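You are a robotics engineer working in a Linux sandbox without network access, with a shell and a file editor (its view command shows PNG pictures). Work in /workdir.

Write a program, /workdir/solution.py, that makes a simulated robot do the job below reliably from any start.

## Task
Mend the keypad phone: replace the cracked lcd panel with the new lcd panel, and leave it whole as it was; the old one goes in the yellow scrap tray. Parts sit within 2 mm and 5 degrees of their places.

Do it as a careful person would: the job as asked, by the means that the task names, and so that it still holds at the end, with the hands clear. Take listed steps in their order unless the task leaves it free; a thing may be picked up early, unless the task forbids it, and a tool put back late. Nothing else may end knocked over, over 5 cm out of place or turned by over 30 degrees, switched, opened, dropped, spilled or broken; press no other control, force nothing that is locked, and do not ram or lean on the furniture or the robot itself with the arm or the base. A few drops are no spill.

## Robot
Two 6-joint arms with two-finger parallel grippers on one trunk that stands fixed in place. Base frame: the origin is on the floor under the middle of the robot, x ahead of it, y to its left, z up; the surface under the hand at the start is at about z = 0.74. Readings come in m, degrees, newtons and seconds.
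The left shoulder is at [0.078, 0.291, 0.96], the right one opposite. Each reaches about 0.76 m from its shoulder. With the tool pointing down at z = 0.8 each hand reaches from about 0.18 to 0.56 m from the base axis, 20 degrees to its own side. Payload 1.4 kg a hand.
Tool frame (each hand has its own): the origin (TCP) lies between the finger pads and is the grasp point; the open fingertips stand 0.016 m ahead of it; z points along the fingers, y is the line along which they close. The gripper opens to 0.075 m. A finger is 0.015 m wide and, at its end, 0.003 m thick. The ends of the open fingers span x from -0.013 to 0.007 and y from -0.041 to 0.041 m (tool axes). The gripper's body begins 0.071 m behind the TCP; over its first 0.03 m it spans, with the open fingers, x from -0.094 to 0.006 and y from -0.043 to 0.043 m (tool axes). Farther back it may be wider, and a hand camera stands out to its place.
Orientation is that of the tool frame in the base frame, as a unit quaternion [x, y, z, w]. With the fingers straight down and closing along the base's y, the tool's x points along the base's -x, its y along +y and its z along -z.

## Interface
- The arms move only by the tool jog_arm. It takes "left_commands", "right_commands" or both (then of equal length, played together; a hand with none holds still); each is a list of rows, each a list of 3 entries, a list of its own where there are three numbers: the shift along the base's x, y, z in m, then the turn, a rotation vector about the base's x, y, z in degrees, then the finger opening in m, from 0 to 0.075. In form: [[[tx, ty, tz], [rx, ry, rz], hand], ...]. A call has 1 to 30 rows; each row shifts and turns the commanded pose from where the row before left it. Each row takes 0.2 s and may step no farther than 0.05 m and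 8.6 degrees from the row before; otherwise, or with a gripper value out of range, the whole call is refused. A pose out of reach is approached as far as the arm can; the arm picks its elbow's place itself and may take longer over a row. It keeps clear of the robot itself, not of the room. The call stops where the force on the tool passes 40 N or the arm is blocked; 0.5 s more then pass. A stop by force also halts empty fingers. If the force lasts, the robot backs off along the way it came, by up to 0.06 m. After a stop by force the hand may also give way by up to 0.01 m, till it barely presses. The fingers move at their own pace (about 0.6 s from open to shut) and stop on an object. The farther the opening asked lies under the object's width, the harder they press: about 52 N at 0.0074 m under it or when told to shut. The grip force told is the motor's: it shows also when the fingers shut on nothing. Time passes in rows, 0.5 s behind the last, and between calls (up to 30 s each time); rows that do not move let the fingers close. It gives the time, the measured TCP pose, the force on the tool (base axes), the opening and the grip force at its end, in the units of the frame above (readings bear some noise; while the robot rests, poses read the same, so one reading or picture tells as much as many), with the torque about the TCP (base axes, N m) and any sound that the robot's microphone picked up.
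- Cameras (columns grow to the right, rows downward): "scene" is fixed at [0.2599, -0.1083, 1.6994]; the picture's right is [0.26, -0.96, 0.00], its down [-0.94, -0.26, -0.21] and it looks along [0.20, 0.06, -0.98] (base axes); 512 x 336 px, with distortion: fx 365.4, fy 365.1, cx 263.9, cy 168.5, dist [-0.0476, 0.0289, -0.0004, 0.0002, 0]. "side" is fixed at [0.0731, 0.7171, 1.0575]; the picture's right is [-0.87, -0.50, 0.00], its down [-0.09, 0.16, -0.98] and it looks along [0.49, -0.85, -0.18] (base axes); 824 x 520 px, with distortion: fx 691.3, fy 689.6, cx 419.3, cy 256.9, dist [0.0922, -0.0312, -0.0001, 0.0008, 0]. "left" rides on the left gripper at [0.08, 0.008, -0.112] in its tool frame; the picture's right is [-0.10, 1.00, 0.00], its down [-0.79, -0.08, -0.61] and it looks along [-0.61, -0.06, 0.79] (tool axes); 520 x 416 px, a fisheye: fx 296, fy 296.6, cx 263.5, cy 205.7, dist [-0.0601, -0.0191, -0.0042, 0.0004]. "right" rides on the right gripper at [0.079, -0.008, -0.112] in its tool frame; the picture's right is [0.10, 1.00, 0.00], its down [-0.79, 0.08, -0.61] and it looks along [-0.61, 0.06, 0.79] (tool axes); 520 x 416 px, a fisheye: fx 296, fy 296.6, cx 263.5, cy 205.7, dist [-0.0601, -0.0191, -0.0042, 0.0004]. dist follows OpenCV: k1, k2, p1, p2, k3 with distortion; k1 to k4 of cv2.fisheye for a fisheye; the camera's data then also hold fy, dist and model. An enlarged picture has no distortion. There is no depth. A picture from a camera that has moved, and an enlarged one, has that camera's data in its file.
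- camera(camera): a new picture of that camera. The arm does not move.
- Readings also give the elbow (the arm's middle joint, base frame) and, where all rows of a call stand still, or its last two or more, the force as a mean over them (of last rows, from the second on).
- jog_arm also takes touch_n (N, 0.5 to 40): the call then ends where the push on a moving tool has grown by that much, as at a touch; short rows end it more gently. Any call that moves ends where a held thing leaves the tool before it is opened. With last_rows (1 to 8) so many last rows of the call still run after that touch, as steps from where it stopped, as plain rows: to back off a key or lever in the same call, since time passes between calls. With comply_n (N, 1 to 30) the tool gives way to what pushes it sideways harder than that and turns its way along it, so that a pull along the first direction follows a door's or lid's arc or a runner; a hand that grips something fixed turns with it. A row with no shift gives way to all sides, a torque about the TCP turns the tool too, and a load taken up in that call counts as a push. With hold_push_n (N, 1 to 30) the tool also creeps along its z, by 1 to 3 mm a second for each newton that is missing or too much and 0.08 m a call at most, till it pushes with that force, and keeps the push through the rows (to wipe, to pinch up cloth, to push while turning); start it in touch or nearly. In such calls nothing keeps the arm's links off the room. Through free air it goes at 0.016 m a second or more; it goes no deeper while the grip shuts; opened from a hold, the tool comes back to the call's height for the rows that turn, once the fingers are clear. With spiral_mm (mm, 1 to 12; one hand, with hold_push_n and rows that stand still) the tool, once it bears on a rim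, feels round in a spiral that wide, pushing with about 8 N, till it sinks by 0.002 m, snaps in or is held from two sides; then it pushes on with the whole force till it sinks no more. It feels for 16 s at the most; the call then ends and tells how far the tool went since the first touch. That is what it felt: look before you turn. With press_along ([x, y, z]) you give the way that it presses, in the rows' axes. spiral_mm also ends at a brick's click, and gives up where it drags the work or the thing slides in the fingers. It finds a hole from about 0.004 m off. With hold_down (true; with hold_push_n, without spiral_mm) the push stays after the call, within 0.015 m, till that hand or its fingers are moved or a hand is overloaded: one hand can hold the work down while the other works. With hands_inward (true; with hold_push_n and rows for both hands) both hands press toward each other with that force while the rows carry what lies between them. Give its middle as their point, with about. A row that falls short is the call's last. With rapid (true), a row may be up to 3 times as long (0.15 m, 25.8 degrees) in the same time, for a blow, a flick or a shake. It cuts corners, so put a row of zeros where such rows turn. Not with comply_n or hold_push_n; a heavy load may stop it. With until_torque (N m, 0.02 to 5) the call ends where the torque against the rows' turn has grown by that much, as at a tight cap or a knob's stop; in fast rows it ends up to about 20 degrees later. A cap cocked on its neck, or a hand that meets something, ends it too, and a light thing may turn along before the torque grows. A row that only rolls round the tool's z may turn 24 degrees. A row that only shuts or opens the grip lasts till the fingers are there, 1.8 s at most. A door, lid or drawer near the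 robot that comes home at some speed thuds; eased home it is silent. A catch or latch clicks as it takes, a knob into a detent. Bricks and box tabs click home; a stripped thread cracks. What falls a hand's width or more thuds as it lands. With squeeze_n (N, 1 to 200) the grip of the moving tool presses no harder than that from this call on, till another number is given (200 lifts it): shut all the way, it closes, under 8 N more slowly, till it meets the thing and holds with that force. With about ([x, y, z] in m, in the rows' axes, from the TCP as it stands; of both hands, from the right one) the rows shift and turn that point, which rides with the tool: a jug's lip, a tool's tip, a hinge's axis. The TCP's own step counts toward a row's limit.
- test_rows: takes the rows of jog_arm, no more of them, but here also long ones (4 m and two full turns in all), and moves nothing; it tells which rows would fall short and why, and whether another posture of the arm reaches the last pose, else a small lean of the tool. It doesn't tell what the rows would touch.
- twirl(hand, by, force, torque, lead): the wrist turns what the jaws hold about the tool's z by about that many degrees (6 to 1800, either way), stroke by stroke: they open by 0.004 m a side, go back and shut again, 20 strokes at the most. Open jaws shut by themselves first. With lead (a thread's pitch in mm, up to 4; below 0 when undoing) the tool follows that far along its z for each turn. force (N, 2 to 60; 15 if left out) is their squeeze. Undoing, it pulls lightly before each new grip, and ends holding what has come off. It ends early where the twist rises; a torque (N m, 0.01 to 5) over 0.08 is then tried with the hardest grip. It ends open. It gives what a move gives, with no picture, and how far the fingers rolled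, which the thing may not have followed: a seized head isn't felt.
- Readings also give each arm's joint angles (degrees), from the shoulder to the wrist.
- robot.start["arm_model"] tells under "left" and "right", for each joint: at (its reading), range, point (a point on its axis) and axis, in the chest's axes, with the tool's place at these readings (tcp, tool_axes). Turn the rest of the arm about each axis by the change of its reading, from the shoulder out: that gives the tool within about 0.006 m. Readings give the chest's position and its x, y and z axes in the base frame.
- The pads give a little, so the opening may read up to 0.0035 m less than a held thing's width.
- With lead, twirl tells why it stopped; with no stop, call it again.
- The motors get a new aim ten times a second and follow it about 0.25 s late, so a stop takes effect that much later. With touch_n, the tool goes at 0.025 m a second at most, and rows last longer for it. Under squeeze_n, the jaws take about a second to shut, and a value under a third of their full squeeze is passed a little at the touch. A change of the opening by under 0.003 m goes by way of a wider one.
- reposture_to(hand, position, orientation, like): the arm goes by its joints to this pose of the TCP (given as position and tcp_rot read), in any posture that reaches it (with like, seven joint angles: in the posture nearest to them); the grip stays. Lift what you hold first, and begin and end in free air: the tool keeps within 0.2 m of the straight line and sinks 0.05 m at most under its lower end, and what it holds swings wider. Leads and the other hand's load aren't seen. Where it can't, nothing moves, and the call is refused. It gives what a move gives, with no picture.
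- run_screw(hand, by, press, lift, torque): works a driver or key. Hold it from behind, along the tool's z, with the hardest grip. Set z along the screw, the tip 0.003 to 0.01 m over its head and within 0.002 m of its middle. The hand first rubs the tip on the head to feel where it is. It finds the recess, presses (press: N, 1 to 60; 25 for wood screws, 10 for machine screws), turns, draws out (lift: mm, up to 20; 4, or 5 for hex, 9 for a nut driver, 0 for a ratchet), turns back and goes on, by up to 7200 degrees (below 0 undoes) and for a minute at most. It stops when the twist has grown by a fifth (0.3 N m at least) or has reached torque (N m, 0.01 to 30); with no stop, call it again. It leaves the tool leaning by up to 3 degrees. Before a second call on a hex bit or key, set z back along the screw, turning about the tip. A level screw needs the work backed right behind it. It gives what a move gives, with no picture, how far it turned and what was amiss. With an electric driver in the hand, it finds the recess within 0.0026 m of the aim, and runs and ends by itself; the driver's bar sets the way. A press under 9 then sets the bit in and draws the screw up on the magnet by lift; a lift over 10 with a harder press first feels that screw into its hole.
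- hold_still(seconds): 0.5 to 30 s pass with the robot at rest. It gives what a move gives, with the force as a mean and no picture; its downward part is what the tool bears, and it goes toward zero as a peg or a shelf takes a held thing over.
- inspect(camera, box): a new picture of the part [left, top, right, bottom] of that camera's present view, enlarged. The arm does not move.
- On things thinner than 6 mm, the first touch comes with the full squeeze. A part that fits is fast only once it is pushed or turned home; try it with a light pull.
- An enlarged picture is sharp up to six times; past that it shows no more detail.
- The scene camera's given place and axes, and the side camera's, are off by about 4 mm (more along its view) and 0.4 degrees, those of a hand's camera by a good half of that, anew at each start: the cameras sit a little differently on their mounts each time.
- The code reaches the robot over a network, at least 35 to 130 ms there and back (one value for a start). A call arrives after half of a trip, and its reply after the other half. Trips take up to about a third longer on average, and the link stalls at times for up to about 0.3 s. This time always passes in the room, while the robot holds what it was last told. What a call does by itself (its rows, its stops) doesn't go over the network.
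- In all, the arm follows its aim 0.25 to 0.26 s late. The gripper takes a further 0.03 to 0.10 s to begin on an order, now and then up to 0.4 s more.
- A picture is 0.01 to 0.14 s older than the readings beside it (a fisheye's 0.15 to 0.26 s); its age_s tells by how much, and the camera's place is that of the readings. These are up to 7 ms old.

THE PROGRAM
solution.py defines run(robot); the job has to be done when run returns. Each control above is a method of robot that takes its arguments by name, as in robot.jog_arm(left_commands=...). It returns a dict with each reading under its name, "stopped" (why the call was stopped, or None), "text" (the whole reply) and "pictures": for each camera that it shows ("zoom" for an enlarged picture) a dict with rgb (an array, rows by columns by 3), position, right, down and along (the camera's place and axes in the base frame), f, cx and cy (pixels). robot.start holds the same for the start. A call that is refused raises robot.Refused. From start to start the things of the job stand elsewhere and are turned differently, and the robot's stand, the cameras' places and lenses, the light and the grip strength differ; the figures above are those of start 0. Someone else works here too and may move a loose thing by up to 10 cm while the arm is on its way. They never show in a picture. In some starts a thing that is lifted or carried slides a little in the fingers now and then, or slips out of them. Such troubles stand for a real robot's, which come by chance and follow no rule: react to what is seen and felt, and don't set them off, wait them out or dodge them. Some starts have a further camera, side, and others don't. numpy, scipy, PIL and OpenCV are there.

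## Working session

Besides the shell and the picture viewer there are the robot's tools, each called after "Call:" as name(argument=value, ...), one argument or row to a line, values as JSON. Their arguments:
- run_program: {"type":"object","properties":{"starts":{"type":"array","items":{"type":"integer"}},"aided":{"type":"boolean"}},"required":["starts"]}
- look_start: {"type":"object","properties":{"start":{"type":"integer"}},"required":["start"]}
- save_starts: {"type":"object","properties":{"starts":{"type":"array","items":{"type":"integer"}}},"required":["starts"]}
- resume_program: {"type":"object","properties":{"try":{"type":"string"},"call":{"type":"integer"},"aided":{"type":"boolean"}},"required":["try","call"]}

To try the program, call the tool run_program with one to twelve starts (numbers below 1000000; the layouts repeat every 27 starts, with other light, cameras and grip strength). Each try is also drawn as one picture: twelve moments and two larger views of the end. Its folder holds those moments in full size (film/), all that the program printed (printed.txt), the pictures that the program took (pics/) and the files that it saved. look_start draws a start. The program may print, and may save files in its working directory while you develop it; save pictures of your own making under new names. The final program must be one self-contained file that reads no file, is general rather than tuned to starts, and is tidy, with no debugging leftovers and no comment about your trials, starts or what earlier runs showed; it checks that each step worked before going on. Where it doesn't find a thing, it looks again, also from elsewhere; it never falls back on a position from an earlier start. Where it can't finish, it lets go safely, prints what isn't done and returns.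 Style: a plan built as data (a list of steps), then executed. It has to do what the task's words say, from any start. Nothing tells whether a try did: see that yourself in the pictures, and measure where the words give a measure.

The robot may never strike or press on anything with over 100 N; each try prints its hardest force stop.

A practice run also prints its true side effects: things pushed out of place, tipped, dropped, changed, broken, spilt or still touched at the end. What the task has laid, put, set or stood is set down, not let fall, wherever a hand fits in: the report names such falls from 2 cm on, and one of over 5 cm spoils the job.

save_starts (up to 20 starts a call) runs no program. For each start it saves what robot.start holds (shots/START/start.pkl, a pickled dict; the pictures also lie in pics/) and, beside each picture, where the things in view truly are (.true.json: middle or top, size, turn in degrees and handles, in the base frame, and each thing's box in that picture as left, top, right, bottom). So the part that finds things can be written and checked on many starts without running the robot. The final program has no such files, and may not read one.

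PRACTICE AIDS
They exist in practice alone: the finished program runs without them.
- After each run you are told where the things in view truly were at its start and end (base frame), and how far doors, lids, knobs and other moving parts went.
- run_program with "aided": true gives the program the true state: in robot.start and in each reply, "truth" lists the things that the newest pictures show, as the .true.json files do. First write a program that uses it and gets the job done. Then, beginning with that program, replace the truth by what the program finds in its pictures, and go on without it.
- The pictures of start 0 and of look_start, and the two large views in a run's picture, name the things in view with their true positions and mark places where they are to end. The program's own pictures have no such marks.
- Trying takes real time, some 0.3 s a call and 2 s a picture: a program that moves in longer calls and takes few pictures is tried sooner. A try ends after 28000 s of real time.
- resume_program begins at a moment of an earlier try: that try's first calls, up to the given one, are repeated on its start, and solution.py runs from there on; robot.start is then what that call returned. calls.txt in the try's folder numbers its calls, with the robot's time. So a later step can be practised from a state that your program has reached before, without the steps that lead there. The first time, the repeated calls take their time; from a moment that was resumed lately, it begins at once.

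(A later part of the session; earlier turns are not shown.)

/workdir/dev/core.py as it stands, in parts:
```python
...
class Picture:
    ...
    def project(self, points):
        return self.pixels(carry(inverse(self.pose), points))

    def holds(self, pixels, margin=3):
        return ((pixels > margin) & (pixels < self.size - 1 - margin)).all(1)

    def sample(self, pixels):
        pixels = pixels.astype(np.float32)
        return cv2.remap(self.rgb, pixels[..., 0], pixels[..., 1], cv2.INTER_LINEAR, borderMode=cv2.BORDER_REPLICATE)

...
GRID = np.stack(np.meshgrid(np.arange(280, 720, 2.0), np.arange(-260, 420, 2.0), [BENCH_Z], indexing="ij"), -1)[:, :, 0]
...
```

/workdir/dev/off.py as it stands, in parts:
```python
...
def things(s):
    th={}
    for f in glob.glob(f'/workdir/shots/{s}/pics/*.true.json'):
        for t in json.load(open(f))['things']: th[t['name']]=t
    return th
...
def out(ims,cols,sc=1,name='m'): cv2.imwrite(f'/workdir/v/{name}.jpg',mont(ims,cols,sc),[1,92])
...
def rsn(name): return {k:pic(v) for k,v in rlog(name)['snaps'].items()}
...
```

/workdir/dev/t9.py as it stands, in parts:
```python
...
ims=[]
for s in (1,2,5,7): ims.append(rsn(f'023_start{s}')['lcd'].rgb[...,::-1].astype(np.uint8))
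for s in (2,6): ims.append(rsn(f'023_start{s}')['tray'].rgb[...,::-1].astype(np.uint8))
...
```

```bash
cd /workdir && cat src/c_shapes.py src/e_bench.py
```

```text
# ---------------------------------------------------------------- shapes (mm)
# The holder's frame stands on the bench under the middle of the phone: x across it, y toward the keypad end.

HOLDER = Shape(rectangle((-33.55, 33.55), (-87.55, 87.55), 8, 5.8, 5, slack=0.5)
               + rectangle((-13, 13), (-70, -58), 25.9, pitch=2.5, sides="swe")
               + rectangle((-13, 13), (58, 70), 25.9, pitch=2.5, sides="nwe")
               + circle(-25, -78, 9.8, 4) + circle(25, -78, 9.8, 4) + circle(-25, 78, 9.8, 4) + circle(25, 78, 9.8, 4),
               [((-24.3, -57.3, 23), (24.3, 57.3, 26.5)), ((-12.8, -69.8, 9), (12.8, 69.8, 25.5)), ((-7, -88, 12), (7, -70, 28))])
STACK = Shape(rectangle((-24, 24), (-57, 57), 39.56, 7.3), [((-24.2, -57.2, 27), (24.2, 57.2, 39.4))])
BOARD = Shape(rectangle((-21.2, 21.2), (-54.4, 54.4), 30, 4.5, slack=0.3)
              + rectangle((-14.05, 11.9), (-4.7, 10.15), 31, pitch=2.5, slack=0.3)
              + rectangle((-17.05, 16.8), (14.3, 44.1), 31, pitch=3, slack=0.3) + ellipse(0, -38, 34.2, 8.05, 5.55, 20),
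              [((-21.2, -54.4, 28.8), (21.2, 54.4, 29.8))])
KEYPAD = Shape(rectangle((-17.97, 17.97), (4.16, 46.16), 27.95, slack=0.2))
FRONT = Shape(rectangle((-24, 24), (-57, 57), 26.4, 7.3, slack=0.05))
PANEL = Shape(rectangle((-17.52, 17.52), (-23, 23), 3.1, pitch=2.5) + foot((-17.5, 17.5), (-23, 23), 0, pitch=2) + rectangle((-10.05, 10.05), (11, 23), 3.1, pitch=2, sides="we", slack=1),
              [((-17.5, -23, 0), (17.5, 23, 3))])
PANEL_SEAT = shift(0, -23.88, 25.45)

# A finger's outline as its hand's camera sees it: (tool x, distance outside the opening, tool z), from the tool's end.
FINGER_LINES = (((4.0, 0.18, 0), (-3.0, 0.18, 0), 4), ((-7.7, 0.18, -3.25), (-16.7, 0.15, -13.5), 8),
                ((6.35, 3.15, -3.15), (6.25, 7.2, -26), 10), ((6.4, 8.7, -30.9), (6.5, 12.9, -41.1), 8),
                ((6.1, 1.2, -0.2), (6.1, 2.0, -0.2), 3))
TCP_TO_TIP = shift(z=16)


def finger_shape(opening):
    points, along = [], []
    for side, (start, end, count) in itertools.product((-1, 1), FINGER_LINES):
        start, end = (np.array([x, side * (opening / 2 + out), z]) for x, out, z in (start, end))
        points += list(np.linspace(start, end, count))
        along += [(end - start) / np.linalg.norm(end - start)] * count
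    return Shape(Outline(points, along, np.zeros((len(points), 3)), 1.0))


def hand_blocks(tip, opening):
    """Boxes round the fingers and the gripper's body."""
    blocks = [(tip, (-110, -60, -130), (9, 60, -72))]
    for side, (back, thick, low, high) in itertools.product(
            (-1, 1), ((-12, 5, -7, 1), (-21, 7, -17, -7), (-33, 10, -30, -17), (-55, 16, -45, -30), (-95, 26, -75, -45))):
        ys = sorted((side * (opening / 2 - 0.7), side * (opening / 2 + thick)))
        blocks.append((tip, (back, ys[0], low), (7.5, ys[1], high)))
    return blocks




# ---------------------------------------------------------------- the bench as the scene camera sees it

BENCH_Z = 740.0
GRID = np.stack(np.meshgrid(np.arange(280, 720, 2.0), np.arange(-260, 420, 2.0), [BENCH_Z], indexing="ij"), -1)[:, :, 0]
```

```bash
cd /workdir && cat src/d_arm.py
```

```text
# ---------------------------------------------------------------- the arms

class Trouble(Exception):
    """A step did not work."""


class Stopped(Trouble):
    """The robot ended a move by itself, so its commanded pose is no longer known."""


JOINTS = [0, 1, 3, 4, 5, 6]
SHOULDER, ROLL = np.eye(6)[1], np.eye(6)[5]
STIFFNESS = np.array([1400, 1400, 1400, 175, 175, 175])
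LAG = np.array([0.45, 1.5, 0.7, 0.9, 0.8, 0.7])
KICK = np.array([0.9, 2.7, 1.4, 1.5, 1.4, 1.0])
PULSE_GAIN = np.array([0.5, 1.0, 0.8, 0.6, 0.5, 0.5])
PULSE_SCATTER = np.array([0.04, 0.25, 0.3, 0.12, 0.06, 0.06])
COMFORT = np.array([[-140, -60, 27, -70, 30, -116], [165, 110, 150, 81, 150, 116]])


class Arm:
    """One arm. Poses are those of the point between the fingertips, corrected by what the camera has shown."""

    def __init__(self, robot, side):
        self.robot, self.side = robot, side
        start = robot.start
        model = start["arm_model"][side]
        chest = frame(np.array(start["chest position"]) * 1000, np.array(start["chest axes"]).T)
        self.home = np.array(model["at"])[JOINTS]
        self.limits = np.array(model["range"])[JOINTS]
        self.pivots = carry(chest, np.array(model["point"])[JOINTS] * 1000)
        axes = np.array(model["axis"])[JOINTS] @ chest[:3, :3].T
        self.axes = axes / np.linalg.norm(axes, axis=1)[:, None]
        self.home_tip = chest @ frame(np.array(model["tcp"]) * 1000, squared(np.array(model["tool_axes"]).T)) @ TCP_TO_TIP
        self.lens = Picture(start["pictures"][side])
        self.mount = inverse(self.home_tip) @ self.lens.pose
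        self.offsets = np.zeros(6)
        self.lag, self.kick, self.bias = LAG.copy(), KICK.copy(), np.zeros(6)
        self.read(start)
        self.aim = self.joints.copy()
        self.opening = self.width

    def forward(self, joints):
        """The tip's pose and its change with each joint."""
        pose, pivots, axes = np.eye(4), [], []
        for pivot, axis, angle in zip(self.pivots, self.axes, joints - self.home):
            pivots.append(carry(pose, pivot))
            axes.append(pose[:3, :3] @ axis)
            rotation = turn(axis * angle)
            pose = pose @ frame(pivot - rotation @ pivot, rotation)
        pose = pose @ self.home_tip
        return pose, np.vstack([np.radians(np.cross(axes, pose[:3, 3] - np.array(pivots))).T, np.array(axes).T])

    def solve(self, goal, joints):
        """The joint readings near the given ones that bring the tip to goal, and by how many mm they miss it."""
        weights = np.array([1, 1, 1, 5, 5, 5])
        for _ in range(20):
            pose, slopes = self.forward(joints + self.offsets)
            error = gap(goal, pose) * weights
            if np.abs(error).max() < 0.02:
                break
            slopes = slopes * weights[:, None]
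            step = np.linalg.solve(slopes.T @ slopes + 0.02 * np.eye(6), slopes.T @ error)
            joints = joints + step * min(1, 25 / np.abs(step).max())
            joints[2] = max(joints[2], 12)
        return joints, np.linalg.norm(error)

    def posture(self, goal):
        """The joint readings for a pose, and how many degrees they stay inside the range where the arm works well."""
        def bearing(place):
            return np.degrees(np.arctan2(*(place - self.pivots[0])[1::-1]))

        swing = bearing(goal[:3, 3]) - bearing(self.home_tip[:3, 3])
        twist = heading(goal) - heading(self.home_tip) - swing
        roll = (self.home[5] + twist * np.sign(self.axes[5, 2]) + 180) % 360 - 180
        joints, miss = self.solve(goal, np.array([self.home[0] + swing * np.sign(self.axes[0, 2]), 45, 75, 65, 90, roll]))
        return joints, min((joints - COMFORT[0]).min(), (COMFORT[1] - joints).min()) - 10 * miss

    def read(self, reply):
        side = self.side
        coarse = np.array(reply[side + "_joint angles"])[JOINTS]
        tip = frame(np.array(reply[side + "_position"]) * 1000,
                    Rotation.from_quat(reply[side + "_tcp_rot"]).as_matrix()) @ TCP_TO_TIP
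        pose, slopes = self.forward(coarse)
        weights = np.array([10, 10, 10, 17, 17, 17])
        system = np.vstack([slopes * weights[:, None], 35 * np.eye(6)])
        self.joints = coarse + np.linalg.lstsq(system, np.r_[gap(tip, pose) * weights, np.zeros(6)], rcond=None)[0]
        self.width = reply[side + "_gripper_width"] * 1000
        self.force = np.array(reply[side + "_contact_force"])
        self.reply, self.moved = reply, True

    @property
    def tip(self):
        return self.forward(self.joints + self.offsets)[0]

    def is_really_at(self, tip):
        for _ in range(3):
            pose, slopes = self.forward(self.joints + self.offsets)
            self.offsets = self.offsets + np.linalg.solve(slopes.T @ slopes + 1e-3 * np.eye(6), slopes.T @ gap(tip, pose))

    def look(self, points=None, margin=12):
        """A picture from the hand's camera, enlarged round the points."""
        self.lens.pose = self.tip @ self.mount
        time.sleep(0.25 * self.moved)
        self.moved = False
        if points is None:
            return Picture(self.robot.camera(camera=self.side)["pictures"][self.side], self.lens.pose)
        reply = self.robot.inspect(camera=self.side, box=self.lens.box_round(points, margin))
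        return Picture(reply["pictures"]["zoom"], self.lens.pose)

    def blocks(self):
        return hand_blocks(self.tip, self.width)

    def play(self, aims, **options):
        """Sends joint aims as rows, one each."""
        to_tcp = inverse(TCP_TO_TIP)
        aims = np.clip(aims, self.limits[:, 0] + 0.3, self.limits[:, 1] - 0.3)
        poses = [self.forward(aim)[0] @ to_tcp for aim in (self.aim, *aims)]
        steps = [gap(after, before) for before, after in zip(poses, poses[1:])]
        rows = [[(step[:3] / 1000).tolist(), step[3:].tolist(), float(np.clip(self.opening, 0, 75)) / 1000] for step in steps]
        for first in range(0, len(rows), 30):
            self.read(self.robot.jog_arm(**{self.side + "_commands": rows[first:first + 30]}, rapid=True, **options))
            self.aim = aims[min(first + 30, len(rows)) - 1]
            if self.reply["stopped"]:
                raise Stopped(f"the {self.side} arm was stopped: {self.reply['stopped']}")

    @property
    def rest(self):
        """The aims at which the joints stay where they are."""
        return self.joints + self.bias

    def grip(self, opening, rows=1, **options):
        self.opening = opening
        self.play([self.aim] * rows, **options)

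    def go(self, *goals, pace=25.0):
        """Straight lines through the goals; the joints' friction is allowed for on the way."""
        pose, path = self.tip, [self.joints]
        for goal in goals:
            (end, margin), begin = self.posture(goal), path[-1]
            if margin < -12:
                raise Trouble(f"the {self.side} arm does not reach {goal[:3, 3].round()}")
            way = goal[:3, 3] - pose[:3, 3]
            count = int(max(np.linalg.norm(way) / pace, np.abs(end - begin).max() / 9)) + 1
            for part in np.arange(1, count + 1) / count:
                guess = begin + part * (end - begin)
                path.append(self.solve(frame(pose[:3, 3] + part * way, self.forward(guess + self.offsets)[0][:3, :3]), guess)[0])
            pose = goal
        slack, slacks = np.zeros(6), []
        for step in np.diff(path, axis=0):
            slack = np.clip(slack + 4 * step / self.lag, -1, 1)
            slacks.append(slack)
        aims = np.array(path) + self.bias + self.lag * [slacks[0], *slacks]
        self.play([*aims, aims[-1], path[-1] + self.bias])
        ahead = np.clip(path[-1] - self.joints, -1, 1) * (np.abs(slack) == 1)
        trace2("   go", path[-1] - self.joints, slack, self.bias, self.lag)
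        self.bias = self.bias + 0.2 * ahead
        self.lag = np.clip(self.lag + 0.2 * slack * ahead, 0.3 * LAG, 2 * LAG)

    def strain(self, force):
        """How far the joints' aims must lie ahead of them for the tip to push with that force (N)."""
        return np.degrees(self.forward(self.joints)[1][:3].T @ np.array(force, float)) / STIFFNESS

    def pushing(self, force):
        """How far the shoulder's aim must lie ahead of it for the tip to bear down with that force (N)."""
        return SHOULDER * (self.lag + self.strain((0, 0, -force)))

    def land(self, drop, force=3.0):
        """Lowers the hand by the shoulder alone till it bears on something about drop mm below."""
        per_mm = SHOULDER / -self.forward(self.joints)[1][2, 1]
        rest, top = self.rest, self.tip[2, 3]
        for depth in (drop, drop + 5, drop + 10):
            begin = np.maximum(self.aim[1] - rest[1], self.lag[1]) * SHOULDER
            end = self.pushing(force) + depth * per_mm
            self.play([*(rest + np.linspace(begin, end, int((end - begin)[1] / 0.35) + 2)), rest + end])
            if (self.aim - self.rest)[1] > self.pushing(force / 2)[1]:
                return top - self.tip[2, 3]
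        raise Trouble(f"the {self.side} hand found nothing to bear on")

    def pulse(self, steps):
        """Moves stuck joints by small steps with a short push past their friction."""
        before, rest, signs = self.joints, self.rest, np.sign(steps)
        self.play([rest + signs * self.kick + steps / PULSE_GAIN, rest + steps])
        done = self.joints - before
        stuck = signs * done < 0.3 * np.abs(steps)
        short = (np.clip(0.5 * signs * (steps - done) / PULSE_GAIN, -0.4, 0.3) + 0.04 * KICK * stuck) * np.abs(signs)
        self.kick = np.clip(self.kick + 0.65 * short, 0.4 * KICK, 2 * KICK)
        self.bias = self.bias + 0.35 * signs * short - np.clip(0.3 * done, -0.2, 0.2) * (signs == 0) * (np.abs(done) > 0.15)
        return done

    def settle(self, goal, within, point=(0, 0, 0), tries=12):
        """Pulses the joints till the tip is at goal. within bounds the error of a point that rides with the tip."""
        within, rider = np.array(within, float), shift(*point)
        for _ in range(tries):
            pose, slopes = self.forward(self.joints + self.offsets)
            lever = pose[:3, :3] @ np.array(point, float)
            slopes[:3] += np.radians(np.cross(slopes[3:].T, lever)).T
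            error, slopes = gap(goal @ rider, pose @ rider) / within, slopes / within[:, None]
            if np.abs(error).max() < 1:
                return True
            effect = (slopes ** 2).sum(0)
            plans = []
            for chosen in itertools.product((False, True), repeat=6):
                chosen = np.array(chosen)
                if chosen.any():
                    used = slopes[:, chosen]
                    steps = np.zeros(6)
                    steps[chosen] = np.linalg.solve(used.T @ used + np.diag(0.01 * effect[chosen]), used.T @ error)
                    scatter = (effect * (PULSE_SCATTER ** 2 * chosen + (0.2 * steps) ** 2)).sum()
                    plans.append((((error - slopes @ steps) ** 2).sum() + 0.3 * scatter, tuple(steps)))
            steps = np.array(min(plans)[1])
            done = self.pulse(steps * min(1, 0.8 / np.abs(steps).max()))
            trace2("   pulse", error * within, steps, done)
        return False

    def find_fingers(self):
        """Corrects the camera's place on the hand from the outline of the fingers."""
        fingers, tip = finger_shape(self.width), self.tip
        picture = self.look(carry(tip, fingers.outline.points), 18)
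        fit = locate(picture, fingers, tip, 8, lifts=(0, -3, 3), doubt=(10, 10, 10, 0.1, 0.1, 0.1), keep=6, enough=0.9)
        snap("fingers_" + self.side, picture, tip=tip, width=self.width, fit=fit.pose)
        trace("fingers", self.side, fit.share, gap(inverse(tip) @ fit.pose, np.eye(4)), fit.spread)
        if fit.share > 0.7:
            self.mount = inverse(fit.pose) @ picture.pose
        return fit.share > 0.7
```

```bash
cd /workdir && cat dev/devtools.py dev/ehead.py dev/off.py dev/e9.py; cat dump.py
```

```text
import pickle as _pk, os as _os
np.set_printoptions(precision=2,suppress=True,linewidth=200,floatmode='fixed')
_TF=[]
def trace(*a):
    if not _TF: _TF.append(open('trace.txt','w'))
    print(*[round(float(x),2) if isinstance(x,(float,np.floating)) else x for x in a],flush=True,file=_TF[0])
_TG=[]
def trace2(*a):
    if not _TG: _TG.append(open('trace2.txt','w'))
    print(*a,flush=True,file=_TG[0])
class Recorder:
    def __init__(s,robot): s.r=robot; s.start=robot.start; s.Refused=robot.Refused; s.log=[]; s.n=0; s.arms={}; s.states={}; s.extra={}
    def keep(s): s.states[s.n]=_pk.dumps(({k:{a:b for a,b in arm_state(v).items() if a!='reply'} for k,v in s.arms.items()},s.extra))
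    def __getattr__(s,name):
        def f(**kw):
            s.keep()
            r=getattr(s.r,name)(**kw); s.n+=1
            s.log.append((name,kw,{k:v for k,v in r.items() if k!='pictures'}))
            if r.get('stopped') or r.get('sound') or 'sound' in r['text']: trace('  [call %d]'%s.n,r.get('stopped'),[l for l in r['text'].split('\n') if 'sound' in l])
            return r
        return f
SNAPS={}
def snap(tag,picture,**more):
    SNAPS[tag]=dict(vars(picture),**more); SNAPS[tag]['rgb']=picture.rgb.astype(np.uint8)
    
def save_all(rec,**state):
    rec.keep(); _pk.dump(dict(start=rec.start,log=rec.log,snaps=SNAPS,states=rec.states,**state),open('log.pkl','wb'))
def arm_state(a): return {k:v for k,v in vars(a).items() if k not in('robot','lens')}
def restore(a,st):
    for k in ('mount','offsets','breakaway','sag','aim','opening'): setattr(a,k,st[k])

def resume_state(run,name='L'):
    return _pk.load(open('/workdir/runs/%s/log.pkl'%run,'rb'))[name]
def show(a,tag=''): trace(tag,'n',a.robot.n,'tip',a.tip[:3,3],'aim-q',a.aim-a.joints,'F',a.force,'w',a.width,a.reply[a.side+'_grip_force'])

def resume(robot,run,call):
    import glob
    d=_pk.load(open(glob.glob('/workdir/runs/%s*/log.pkl'%run)[0],'rb')); robot.start=d['start']; robot.n=call
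    arms,extra=_pk.loads(d['states'][call]); robot.extra.update(extra); out=[]
    for k,side in (('L','left'),('R','right')):
        a=Arm(robot,side); a.__dict__.update(arms.get(k,{})); robot.arms[k]=a; out.append(a)
    return out
def run(robot):
    rec=Recorder(robot); st=rec.arms
    try: main(rec,st)
    finally: save_all(rec,**{k:arm_state(v) for k,v in st.items()})
F=shift(530,92,740)
def sync(L,tag,span=5,shape=HOLDER,blocks=()):
    p=L.look(carry(F,corners((-36,-90,0),(36,90,30))))
    fit=locate(p,shape,F,span,lifts=(0,-8,8) if span>8 else (0,),blocks=L.blocks()+list(blocks))
    t=L.tip
    if fit.share>0.7: L.is_really_at(F@inverse(fit.pose)@t)
    p.pose=L.tip@L.mount; snap(tag,p,tip=L.tip,width=L.width)
    trace(tag,fit.share,fit.count,'corr',gap(L.tip,t),'sp',fit.spread)
    assert fit.share>0.7
def zoom(L,tag,lo,hi,M=None):
    p=L.look(carry(F if M is None else M,corners(lo,hi)),4); snap(tag,p,tip=L.tip,width=L.width)
def fixed(robot,cam,tag,lo,hi,M=None):
    P=Picture(START['pictures'][cam]); p=Picture(robot.inspect(camera=cam,box=P.box_round(carry(F if M is None else M,corners(lo,hi)),5))['pictures']['zoom']); snap(tag,p)
START=_pk.load(open('/workdir/shots/0/start.pkl','rb'))
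FINE=(0.4,0.4,0.7,0.6,0.8,0.4)
MID=(0.8,1.5,1.0,1.0,1.2,0.7)
OPEN=HOLDER+KEYPAD+FRONT
def both(L,tag,part,held,base=OPEN,seat=PANEL_SEAT,hi=50):
    p=L.look(carry(F,corners((-36,-90,0),(36,hi,30))),4); t=L.tip
    g=track(p,part,t@held,(8,5,3,2,2),L.blocks(),(0.5,1,0.2,3,1,1))
    f=locate(p,base,F,5,blocks=L.blocks()+part.blocks(g.pose))
    assert f.share>0.7 and g.share>0.7,(f.share,g.share)
    L.is_really_at(F@inverse(f.pose)@t); p.pose=L.tip@L.mount; snap(tag,p,tip=L.tip,width=L.width)
    held=inverse(t)@g.pose
    trace(tag,'n',L.robot.n,f.share,g.share,'corr',gap(L.tip,t),'PART',gap(L.tip@held,F@seat),'held',held[:3,3])
    return held
import sys,pickle,json,glob
sys.path.insert(0,'/workdir/dev'); sys.path.insert(0,'/workdir')
from core import *
from mont import mont
def start(s): return pickle.load(open(f'/workdir/shots/{s}/start.pkl','rb'))
def things(s):
    th={}
    for f in glob.glob(f'/workdir/shots/{s}/pics/*.true.json'):
        for t in json.load(open(f))['things']: th[t['name']]=t
    return th
def log(run):
    g=sorted(glob.glob(f'/workdir/runs/{run}*/log.pkl')); return pickle.load(open(g[0],'rb'))
def pic(d):
    p=Picture.__new__(Picture); p.__dict__.update(d); p.rgb=p.rgb.astype(np.float32); return p
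def snaps(run): return {k:pic(v) for k,v in log(run)['snaps'].items()}
def ortho(p,M,z,xr,yr,res=0.1,gain=1,tick=5,label=''):
    "view of the plane z of the frame M; columns along +y, rows along +x"
    X,Y=np.meshgrid(np.arange(xr[0],xr[1],res),np.arange(yr[0],yr[1],res),indexing='ij')
    u=p.project(carry(M,np.c_[X.ravel(),Y.ravel(),np.full(X.size,z)])).reshape(*X.shape,2).astype(np.float32)
    im=cv2.remap(p.rgb[...,::-1].astype(np.uint8),u[...,0],u[...,1],cv2.INTER_CUBIC)
    if gain!=1: im=(255*(im/255.)**(1/gain)).astype(np.uint8)
    im=np.ascontiguousarray(im); st=max(1,tick//5)
    for y in range(int(np.ceil(yr[0])),int(yr[1])):
        if y%st: continue
        c=int(round((y-yr[0])/res)); cv2.line(im,(c,0),(c,12 if y%tick==0 else 5),(0,255,255),1)
        if y%tick==0: cv2.putText(im,str(y),(c-8,24),0,.38,(0,255,255),1)
    for x in range(int(np.ceil(xr[0])),int(xr[1])):
        if x%st: continue
        c=int(round((x-xr[0])/res)); cv2.line(im,(0,c),(12 if x%tick==0 else 5,c),(0,255,255),1)
        if x%tick==0: cv2.putText(im,str(x),(14,c+4),0,.38,(0,255,255),1)
    if label: cv2.putText(im,label,(40,im.shape[0]-8),0,.5,(255,0,255),1)
    return im
def draw(p,P,col=(0,255,0),sc=2,im=None,gain=1):
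    if im is None:
        im=cv2.resize(p.rgb[...,::-1].astype(np.uint8),None,fx=sc,fy=sc,interpolation=cv2.INTER_CUBIC)
        if gain!=1: im=(255*(im/255.)**(1/gain)).astype(np.uint8)
    for u in p.project(P):
        if np.abs(u).max()<5000: cv2.circle(im,tuple(np.round(((u+.5)*sc-.5)*16).astype(int)),18,col,-1,cv2.LINE_AA,4)
    return im
def out(ims,cols,sc=1,name='m'): cv2.imwrite(f'/workdir/v/{name}.jpg',mont(ims,cols,sc),[1,92])
F0=shift(530,92,740)
from scipy.optimize import least_squares
def shapefit(S,Ms,model,s0,free,rngs=(8,5,3,2,2),blocks=lambda k:(),refine=(),own=lambda s:()):
    "S: name->Picture, Ms: name->pose of the model. Fits shape parameters (and poses named in refine)."
    s=dict(s0); Ms=dict(Ms); groups=sorted(set(refine.values())) if refine else []
    for rng in rngs:
        obs={}
        for k,M in Ms.items():
            p=S[k]; o=model(s).at(M); eye=p.pose[:3,3]; sight=eye-o.points
            facing=(sight*o.outward).sum(1)/np.linalg.norm(sight,axis=1); u=p.project(o.points)
            bl=list(blocks(k))+[(M,a,b) for a,b in own(s)]+(hand_blocks(p.tip,getattr(p,'width',75)) if hasattr(p,'tip') else [])
            ok=(facing<o.slack)&p.holds(u,6)&~screened(eye,o.points,bl)
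            t=p.project(o.points+0.05*o.along)-u; n=t[:,::-1]*(1,-1)/(np.linalg.norm(t,axis=1)[:,None]+1e-9)
            off,st=find_edges(p,u,n,rng); ok&=st>2.5
            obs[k]=((u+n*off[:,None])[ok],n[ok],ok)
        def res(x):
            t=dict(s); t.update(zip(free,x)); P=model(t).points; r=[]
            for k,M in Ms.items():
                e,n,ok=obs[k]
                if k in refine: i=groups.index(refine[k]); M=M@nudged(x[len(free)+6*i:len(free)+6*i+6])
                if ok.any(): r.append(((S[k].project(carry(M,P[ok]))-e)*n).sum(1))
            r.append(0.1*(x[:len(free)]-[s0[f] for f in free])); r.append(x[len(free):]*0.3)
            return np.concatenate(r)
        o=least_squares(res,np.r_[[s[f] for f in free],np.zeros(6*len(groups))],loss='cauchy',f_scale=max(0.4,rng/5),max_nfev=20)
        s.update(zip(free,o.x))
        for k in refine:
            i=groups.index(refine[k]); Ms[k]=Ms[k]@nudged(o.x[len(free)+6*i:len(free)+6*i+6])
    print({f:round(float(s[f]),2) for f in free},'med',round(np.median(np.abs(o.fun)),2),len(o.fun))
    return s,Ms
def rlog(name): return pickle.load(open(f'/workdir/runs/{name}/log.pkl','rb'))
def rsn(name): return {k:pic(v) for k,v in rlog(name)['snaps'].items()}
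def tpose(t,z=None): c=np.array(t.get('centre',t.get('top')))*1000; return frame((c[0],c[1],740 if z is None else z),turn((0,0,t['yaw']+90)))
def main(robot,st):
    L=st['L']=Arm(robot,'left'); R=st['R']=Arm(robot,'right')
    for a,s in ((L,1),(R,-1)):
        a.go(pointing((210,450*s,940),180+45*s,0),pace=40); show(a)
        t=a.tip; a.find_fingers()
    P=Picture(robot.start['pictures']['scene'])
    for i,(y0,y1) in enumerate(((-260,80),(80,420))):
        snap('top%d'%i,Picture(robot.inspect(camera='scene',box=P.box_round(corners((280,y0,740),(720,y1,740)),0))['pictures']['zoom']))
    import json,glob
    for s in range(27):
        if np.allclose(_pk.load(open('/workdir/shots/%d/start.pkl'%s,'rb'))['pictures']['scene']['position'],robot.start['pictures']['scene']['position']): break
    th={t['name']:t for f in glob.glob('/workdir/shots/%d/pics/*.true.json'%s) for t in json.load(open(f))['things']}
    for tag,n,r in (('lcd','new lcd panel',45),('tray','yellow scrap tray',80),('phone','front housing',100)):
        c=np.array(th[n]['centre'])*1000
        snap(tag,Picture(robot.inspect(camera='scene',box=P.box_round(c+corners((-r*(0.5 if tag=='phone' else 1),-r,0),(r*(0.5 if tag=='phone' else 1),r,0)),0))['pictures']['zoom']))
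import json,pickle,glob,sys
for s in range(27):
    d=pickle.load(open(f'shots/{s}/start.pkl','rb'))
    th={}
    for f in glob.glob(f'shots/{s}/pics/*.true.json'):
        for t in json.load(open(f))['things']:
            th[t['name']]=t
    print('==',s,list(d['pictures']),d['left_position'],d['right_position'],d['chest position'], d['pictures']['scene']['position'], d['pictures']['scene']['rgb'].shape, d['pictures']['scene']['f'],d['pictures']['left']['f'],d['pictures']['left']['rgb'].shape)
    for n,t in th.items():
        print('    ',n,t.get('centre',t.get('top')),t['size'],t['yaw'],t.get('foot_top_z'))
```

View /workdir/start0/pics/000_scene.png

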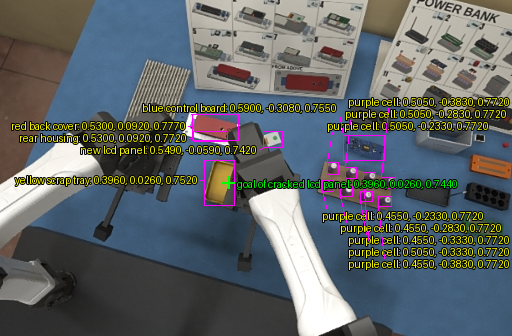

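```bash
cd /workdir && python3 dump.py | head -40; cat dev/e8.py; cat dev/e5.py | head -80; cat mont.py
```

```text
== 0 ['scene', 'right', 'left', 'side'] [0.2995, 0.1498, 0.9612] [0.3216, -0.0846, 0.9616] [0.0, 0.0, 0.96] [ 0.2599 -0.1083  1.6994] (336, 512, 3) 365.4 296.0 (416, 520, 3)
     new lcd panel [0.549, -0.059, 0.742] [0.046, 0.035, 0.003] -57.0 [0.74, 0.743]
     front housing [0.53, 0.092, 0.768] [0.114, 0.048, 0.008] -90.0 [0.764, 0.772]
     rear housing [0.53, 0.092, 0.772] [0.114, 0.048, 0.011] -90.0 [0.767, 0.778]
     red back cover [0.53, 0.092, 0.777] [0.114, 0.048, 0.006] -90.0 [0.774, 0.78]
     scrap tray [0.396, 0.026, 0.744] [0.104, 0.084] 2.0 None
     yellow scrap tray [0.396, 0.026, 0.752] [0.11, 0.09, 0.024] 2.0 [0.74, 0.764]
     purple cell [0.505, -0.383, 0.772] [0.018, 0.018, 0.065] 51.0 [0.74, 0.805]
     blue control board [0.59, -0.308, 0.755] [0.106, 0.043, 0.014] -92.0 [0.748, 0.762]
== 1 ['scene', 'right', 'left', 'side'] [0.3134, 0.1126, 0.9838] [0.2905, -0.1629, 0.9956] [-0.0001, -0.0002, 0.96] [ 0.2218 -0.0272  1.6626] (336, 512, 3) 387.0 296.0 (416, 520, 3)
     new lcd panel [0.468, -0.131, 0.75] [0.046, 0.035, 0.003] -103.0 [0.748, 0.751]
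     front housing [0.53, 0.042, 0.768] [0.114, 0.048, 0.008] -90.0 [0.764, 0.772]
     rear housing [0.53, 0.042, 0.772] [0.114, 0.048, 0.011] -90.0 [0.767, 0.778]
     red back cover [0.53, 0.042, 0.777] [0.114, 0.048, 0.006] -90.0 [0.774, 0.78]
     scrap tray [0.592, -0.108, 0.744] [0.104, 0.084] 59.0 None
     purple cell [0.505, -0.433, 0.772] [0.018, 0.018, 0.065] 51.0 [0.74, 0.805]
     yellow scrap tray [0.592, -0.108, 0.752] [0.11, 0.09, 0.024] 59.0 [0.74, 0.764]
     blue control board [0.59, -0.358, 0.755] [0.106, 0.043, 0.014] -92.0 [0.748, 0.762]
== 2 ['scene', 'right', 'left', 'side'] [0.3423, 0.194, 0.9616] [0.2604, -0.0711, 0.9845] [-0.0, -0.0, 0.96] [ 0.2424 -0.1577  1.6579] (336, 512, 3) 364.4 296.0 (416, 520, 3)
     new lcd panel [0.456, -0.069, 0.742] [0.046, 0.035, 0.003] -82.0 [0.74, 0.745]
     front housing [0.53, 0.142, 0.768] [0.114, 0.048, 0.008] -90.0 [0.764, 0.772]
     rear housing [0.53, 0.142, 0.772] [0.114, 0.048, 0.011] -90.0 [0.767, 0.778]
     red back cover [0.53, 0.142, 0.777] [0.114, 0.048, 0.006] -90.0 [0.774, 0.78]
     scrap tray [0.584, -0.059, 0.744] [0.104, 0.084] -77.0 None
     purple cell [0.505, -0.333, 0.772] [0.018, 0.018, 0.065] 51.0 [0.74, 0.805]
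     yellow scrap tray [0.584, -0.059, 0.752] [0.11, 0.09, 0.024] -77.0 [0.74, 0.764]
     blue control board [0.59, -0.258, 0.755] [0.106, 0.043, 0.014] -92.0 [0.748, 0.762]
== 3 ['scene', 'right', 'left', 'side'] [0.2993, 0.1485, 0.9607] [0.2679, -0.0695, 0.9872] [-0.0002, 0.0001, 0.9602] [0.3548 0.2927 1.6289] (336, 512, 3) 429.6 296.0 (416, 520, 3)
     new lcd panel [0.536, -0.062, 0.742] [0.046, 0.035, 0.003] -72.0 [0.74, 0.743]
     front housing [0.53, 0.092, 0.768] [0.114, 0.048, 0.008] -90.0 [0.764, 0.772]
     rear housing [0.53, 0.092, 0.772] [0.114, 0.048, 0.011] -90.0 [0.767, 0.778]
     red back cover [0.53, 0.092, 0.777] [0.114, 0.048, 0.006] -90.0 [0.774, 0.78]
     scrap tray [0.661, -0.038, 0.744] [0.104, 0.084] -92.0 None
     purple cell [0.455, -0.383, 0.772] [0.018, 0.018, 0.065] -121.0 [0.74, 0.805]
== 4 ['scene', 'right', 'left', 'side'] [0.2907, 0.1642, 0.9823] [0.3044, -0.1316, 0.961] [-0.0, 0.0, 0.96] [0.3516 0.0968 1.6756] (336, 512, 3) 390.1 296.0 (416, 520, 3)
     new lcd panel [0.48, -0.13, 0.742] [0.046, 0.035, 0.003] -124.0 [0.74, 0.743]
     front housing [0.53, 0.092, 0.768] [0.114, 0.048, 0.008] -90.0 [0.764, 0.772]
     rear housing [0.53, 0.092, 0.772] [0.114, 0.048, 0.011] -90.0 [0.767, 0.778]
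     red back cover [0.53, 0.092, 0.777] [0.114, 0.048, 0.006] -90.0 [0.774, 0.78]
     scrap tray [0.606, -0.06, 0.744] [0.104, 0.084] -74.0 None
def main(robot,st):
    L,R=resume(robot,'016',128)
    L.play([L.aim])
    held=inverse(pointing((0,-24,26),270,5))@PANEL_SEAT@shift(0,0,0)
    held[:3,3]=(-0.28,0.02,0.5)
    e=np.eye(6)
    for i,(dx,dy,dw) in enumerate([(1.8,1.5,0),(2.5,0.8,0.5),(1.2,2.4,-0.5),(2.5,2.5,0),(1,0.8,0.3)]):
        T=F@shift(dx,dy,4.5)@PANEL_SEAT@spin(2.3,-2.2,dw)
        L.go(shift(z=3)@T@inverse(held),pace=4)
        for k in range(3):
            L.settle(T@inverse(held),(0.6,0.6,1,0.5,0.5,0.4),held[:3,3],tries=6); held=both(L,'h%d%d'%(i,k),PANEL,held)
            if (np.abs(gap(T,L.tip@held))<(0.8,0.8,1.2,.8,.8,0.5)).all(): break
        q0=L.joints; side=L.strain((-1,-1,0))
        L.play([q0+e[1]*1.9,q0+e[1]*2.2,q0+e[1]*2.2]); held=both(L,' touch%d'%i,PANEL,held)
        L.play([q0+e[1]*2.2+side*f for f in (1,1.5,2,2.5,2.5)]); held=both(L,' push%d'%i,PANEL,held)
        a=q0+side*2.5
        L.play([a+e[1]*d+e[5]*w for d,w in ((2.8,0),(3.2,0.8),(3.2,1.5),(3.2,0),(3.5,-.8),(3.5,-1.5),(3.5,0),(3.8,.8),(3.8,1.5),(3.8,0),(4,-1.5),(4,0))]); held=both(L,' twist%d'%i,PANEL,held); show(L)
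        fixed(robot,'side','s%d'%i,(-25,-52,24),(10,4,32))
        L.play([L.joints]); L.go(shift(z=9)@L.tip,pace=3)
def main(robot,st):
    L,R=resume(robot,'014',80)
    L.play([L.aim]); 
    fixed(robot,'side','s0',(-35,-20,25),(-15,25,50))
    G=pointing((550,283,748),270,1)
    L.go(pointing((525,110,790),270,1),pointing((550,283,785),270,1),shift(z=8)@G); show(L,'over mat')
    L.go(shift(z=-3)@G,pace=3); show(L,'down')
    fixed(robot,'side','s1',(-10,170,0),(10,210,20))
    L.grip(50,5); show(L,'open')
    L.go(shift(z=50)@G); zoom(L,'bm',(-10,125,5),(50,255,10))
    fixed(robot,'side','s2',(-10,130,0),(45,250,15))
    for i,(p,az,lean) in enumerate([((530,130,830),270,5),((530,68,785),270,0),((530,92,790),270,20),((500,70,790),215,15),((490,120,790),150,20)]):
        L.opening=75
        L.go(pointing(np.array(p)+(0,0,20),az,lean),pointing(p,az,lean)); L.play([L.aim]*3); sync(L,'v%d'%i,15)
        zoom(L,'v%da'%i,(-25,-58,24),(25,-10,30)); zoom(L,'v%db'%i,(-25,-25,24),(25,25,30)); zoom(L,'v%dc'%i,(-25,10,24),(25,58,30))
    L.go(pointing((400,150,880),180,0))
    fixed(robot,'side','sa',(-25,-58,24),(25,-20,32)); fixed(robot,'side','sb',(-25,-20,24),(25,15,32)); fixed(robot,'side','sc',(-25,30,24),(25,58,32))
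import sys,pickle,numpy as np,cv2
def mont(ims,cols,scale=1.0):
    h=max(i.shape[0] for i in ims); w=max(i.shape[1] for i in ims)
    rows=(len(ims)+cols-1)//cols
    M=np.zeros((rows*h,cols*w,3),np.uint8)
    for k,i in enumerate(ims):
        M[k//cols*h:k//cols*h+i.shape[0],k%cols*w:k%cols*w+i.shape[1]]=i
    if scale!=1: M=cv2.resize(M,None,fx=scale,fy=scale,interpolation=cv2.INTER_AREA if scale<1 else cv2.INTER_CUBIC)
    return M
if __name__=='__main__':
    out=sys.argv[1]; cols=int(sys.argv[2]); sc=float(sys.argv[3])
    ims=[]
    for f in sys.argv[4:]:
        i=cv2.imread(f)
        if i is None: continue
        cv2.putText(i,f[-28:],(3,14),0,0.45,(0,255,255),1); ims.append(i)
    cv2.imwrite(out,mont(ims,cols,sc))Traceback (most recent call last):
  File "/workdir/dump.py", line 10, in <module>
    print('    ',n,t.get('centre',t.get('top')),t['size'],t['yaw'],t.get('foot_top_z'))
    ~~~~~^^^^^^^^^^^^^^^^^^^^^^^^^^^^^^^^^^^^^^^^^^^^^^^^^^^^^^^^^^^^^^^^^^^^^^^^^^^^^^
BrokenPipeError: [Errno 32] Broken pipe
```

```bash
cd /workdir && cat > dev/t10.py <<'E'
from off import *
ims=[]
for s in range(1,13):
    S=rsn(f'023_start{s}')
    top=np.zeros((*GRID.shape[:2],3),np.uint8)
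    for k in ('top0','top1'):
        p=S[k]; u=p.project(GRID.reshape(-1,3)); ok=p.holds(u,0).reshape(GRID.shape[:2])
        top[ok]=p.sample(u.reshape(*GRID.shape[:2],2))[ok]
    im=np.ascontiguousarray(top[::-1,::-1,::-1]); cv2.putText(im,str(s),(3,14),0,.5,(0,255,255),1); ims.append(im)
out(ims,3,1.5)
for s in range(27):
    th=things(s); t=th.get('scrap tray'); l=th['new lcd panel']
    print(s,'y0',th['front housing']['centre'][1],'lcd',l['centre'],l['yaw'],l['foot_top_z'],'tray',t.get('centre',t.get('top')),t['yaw'])
E
cd dev && python3 t10.py
```

```text
0 y0 0.092 lcd [0.549, -0.059, 0.742] -57.0 [0.74, 0.743] tray [0.396, 0.026, 0.744] 2.0
1 y0 0.042 lcd [0.468, -0.131, 0.75] -103.0 [0.748, 0.751] tray [0.592, -0.108, 0.744] 59.0
2 y0 0.142 lcd [0.456, -0.069, 0.742] -82.0 [0.74, 0.745] tray [0.584, -0.059, 0.744] -77.0
3 y0 0.092 lcd [0.536, -0.062, 0.742] -72.0 [0.74, 0.743] tray [0.661, -0.038, 0.744] -92.0
4 y0 0.092 lcd [0.48, -0.13, 0.742] -124.0 [0.74, 0.743] tray [0.606, -0.06, 0.744] -74.0
5 y0 0.142 lcd [0.448, -0.032, 0.747] -66.0 [0.74, 0.755] tray [0.592, -0.082, 0.744] -121.0
6 y0 0.142 lcd [0.605, -0.087, 0.742] -107.0 [0.74, 0.743] tray [0.641, 0.025, 0.744] -21.0
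7 y0 0.042 lcd [0.449, -0.165, 0.742] -117.0 [0.74, 0.745] tray [0.575, -0.15, 0.744] -133.0
8 y0 0.042 lcd [0.422, -0.123, 0.742] -74.0 [0.74, 0.743] tray [0.602, -0.131, 0.744] -60.0
9 y0 0.042 lcd [0.455, -0.026, 0.742] -98.0 [0.74, 0.743] tray [0.337, -0.03, 0.744] -74.0
10 y0 0.042 lcd [0.397, -0.042, 0.742] -91.0 [0.74, 0.743] tray [0.606, -0.113, 0.744] -152.0
11 y0 0.042 lcd [0.595, -0.139, 0.742] -88.0 [0.74, 0.743] tray [0.42, 0.016, 0.744] -28.0
12 y0 0.142 lcd [0.47, -0.089, 0.742] -102.0 [0.74, 0.743] tray [0.604, -0.053, 0.744] -97.0
13 y0 0.142 lcd [0.506, -0.023, 0.742] -77.0 [0.74, 0.743] tray [0.624, -0.035, 0.744] -63.0
14 y0 0.042 lcd [0.448, -0.047, 0.742] -57.0 [0.74, 0.743] tray [0.575, -0.107, 0.744] -96.0
15 y0 0.142 lcd [0.442, 0.072, 0.742] -106.0 [0.74, 0.743] tray [0.646, 0.013, 0.744] -92.0
16 y0 0.042 lcd [0.43, -0.149, 0.742] -105.0 [0.74, 0.743] tray [0.571, -0.118, 0.744] -65.0
17 y0 0.042 lcd [0.437, -0.04, 0.742] -60.0 [0.74, 0.743] tray [0.612, -0.168, 0.744] -79.0
18 y0 0.042 lcd [0.609, -0.138, 0.742] -80.0 [0.74, 0.743] tray [0.369, 0.008, 0.744] 17.0
19 y0 0.042 lcd [0.41, -0.064, 0.742] -101.0 [0.74, 0.743] tray [0.595, -0.143, 0.744] -108.0
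20 y0 0.042 lcd [0.42, -0.043, 0.742] -91.0 [0.74, 0.743] tray [0.575, -0.122, 0.744] 118.0
21 y0 0.092 lcd [0.585, -0.036, 0.742] -111.0 [0.74, 0.743] tray [0.391, 0.053, 0.744] 24.0
22 y0 0.142 lcd [0.534, -0.025, 0.742] -53.0 [0.74, 0.743] tray [0.387, 0.174, 0.744] -116.0
23 y0 0.143 lcd [0.391, 0.053, 0.742] -107.0 [0.74, 0.743] tray [0.582, -0.082, 0.744] -71.0
24 y0 0.042 lcd [0.441, -0.026, 0.742] -120.0 [0.74, 0.743] tray [0.606, -0.141, 0.744] -113.0
25 y0 0.042 lcd [0.437, -0.108, 0.742] -123.0 [0.74, 0.743] tray [0.583, -0.141, 0.744] -76.0
26 y0 0.042 lcd [0.503, -0.207, 0.742] -66.0 [0.74, 0.743] tray [0.614, -0.092, 0.744] -94.0
```

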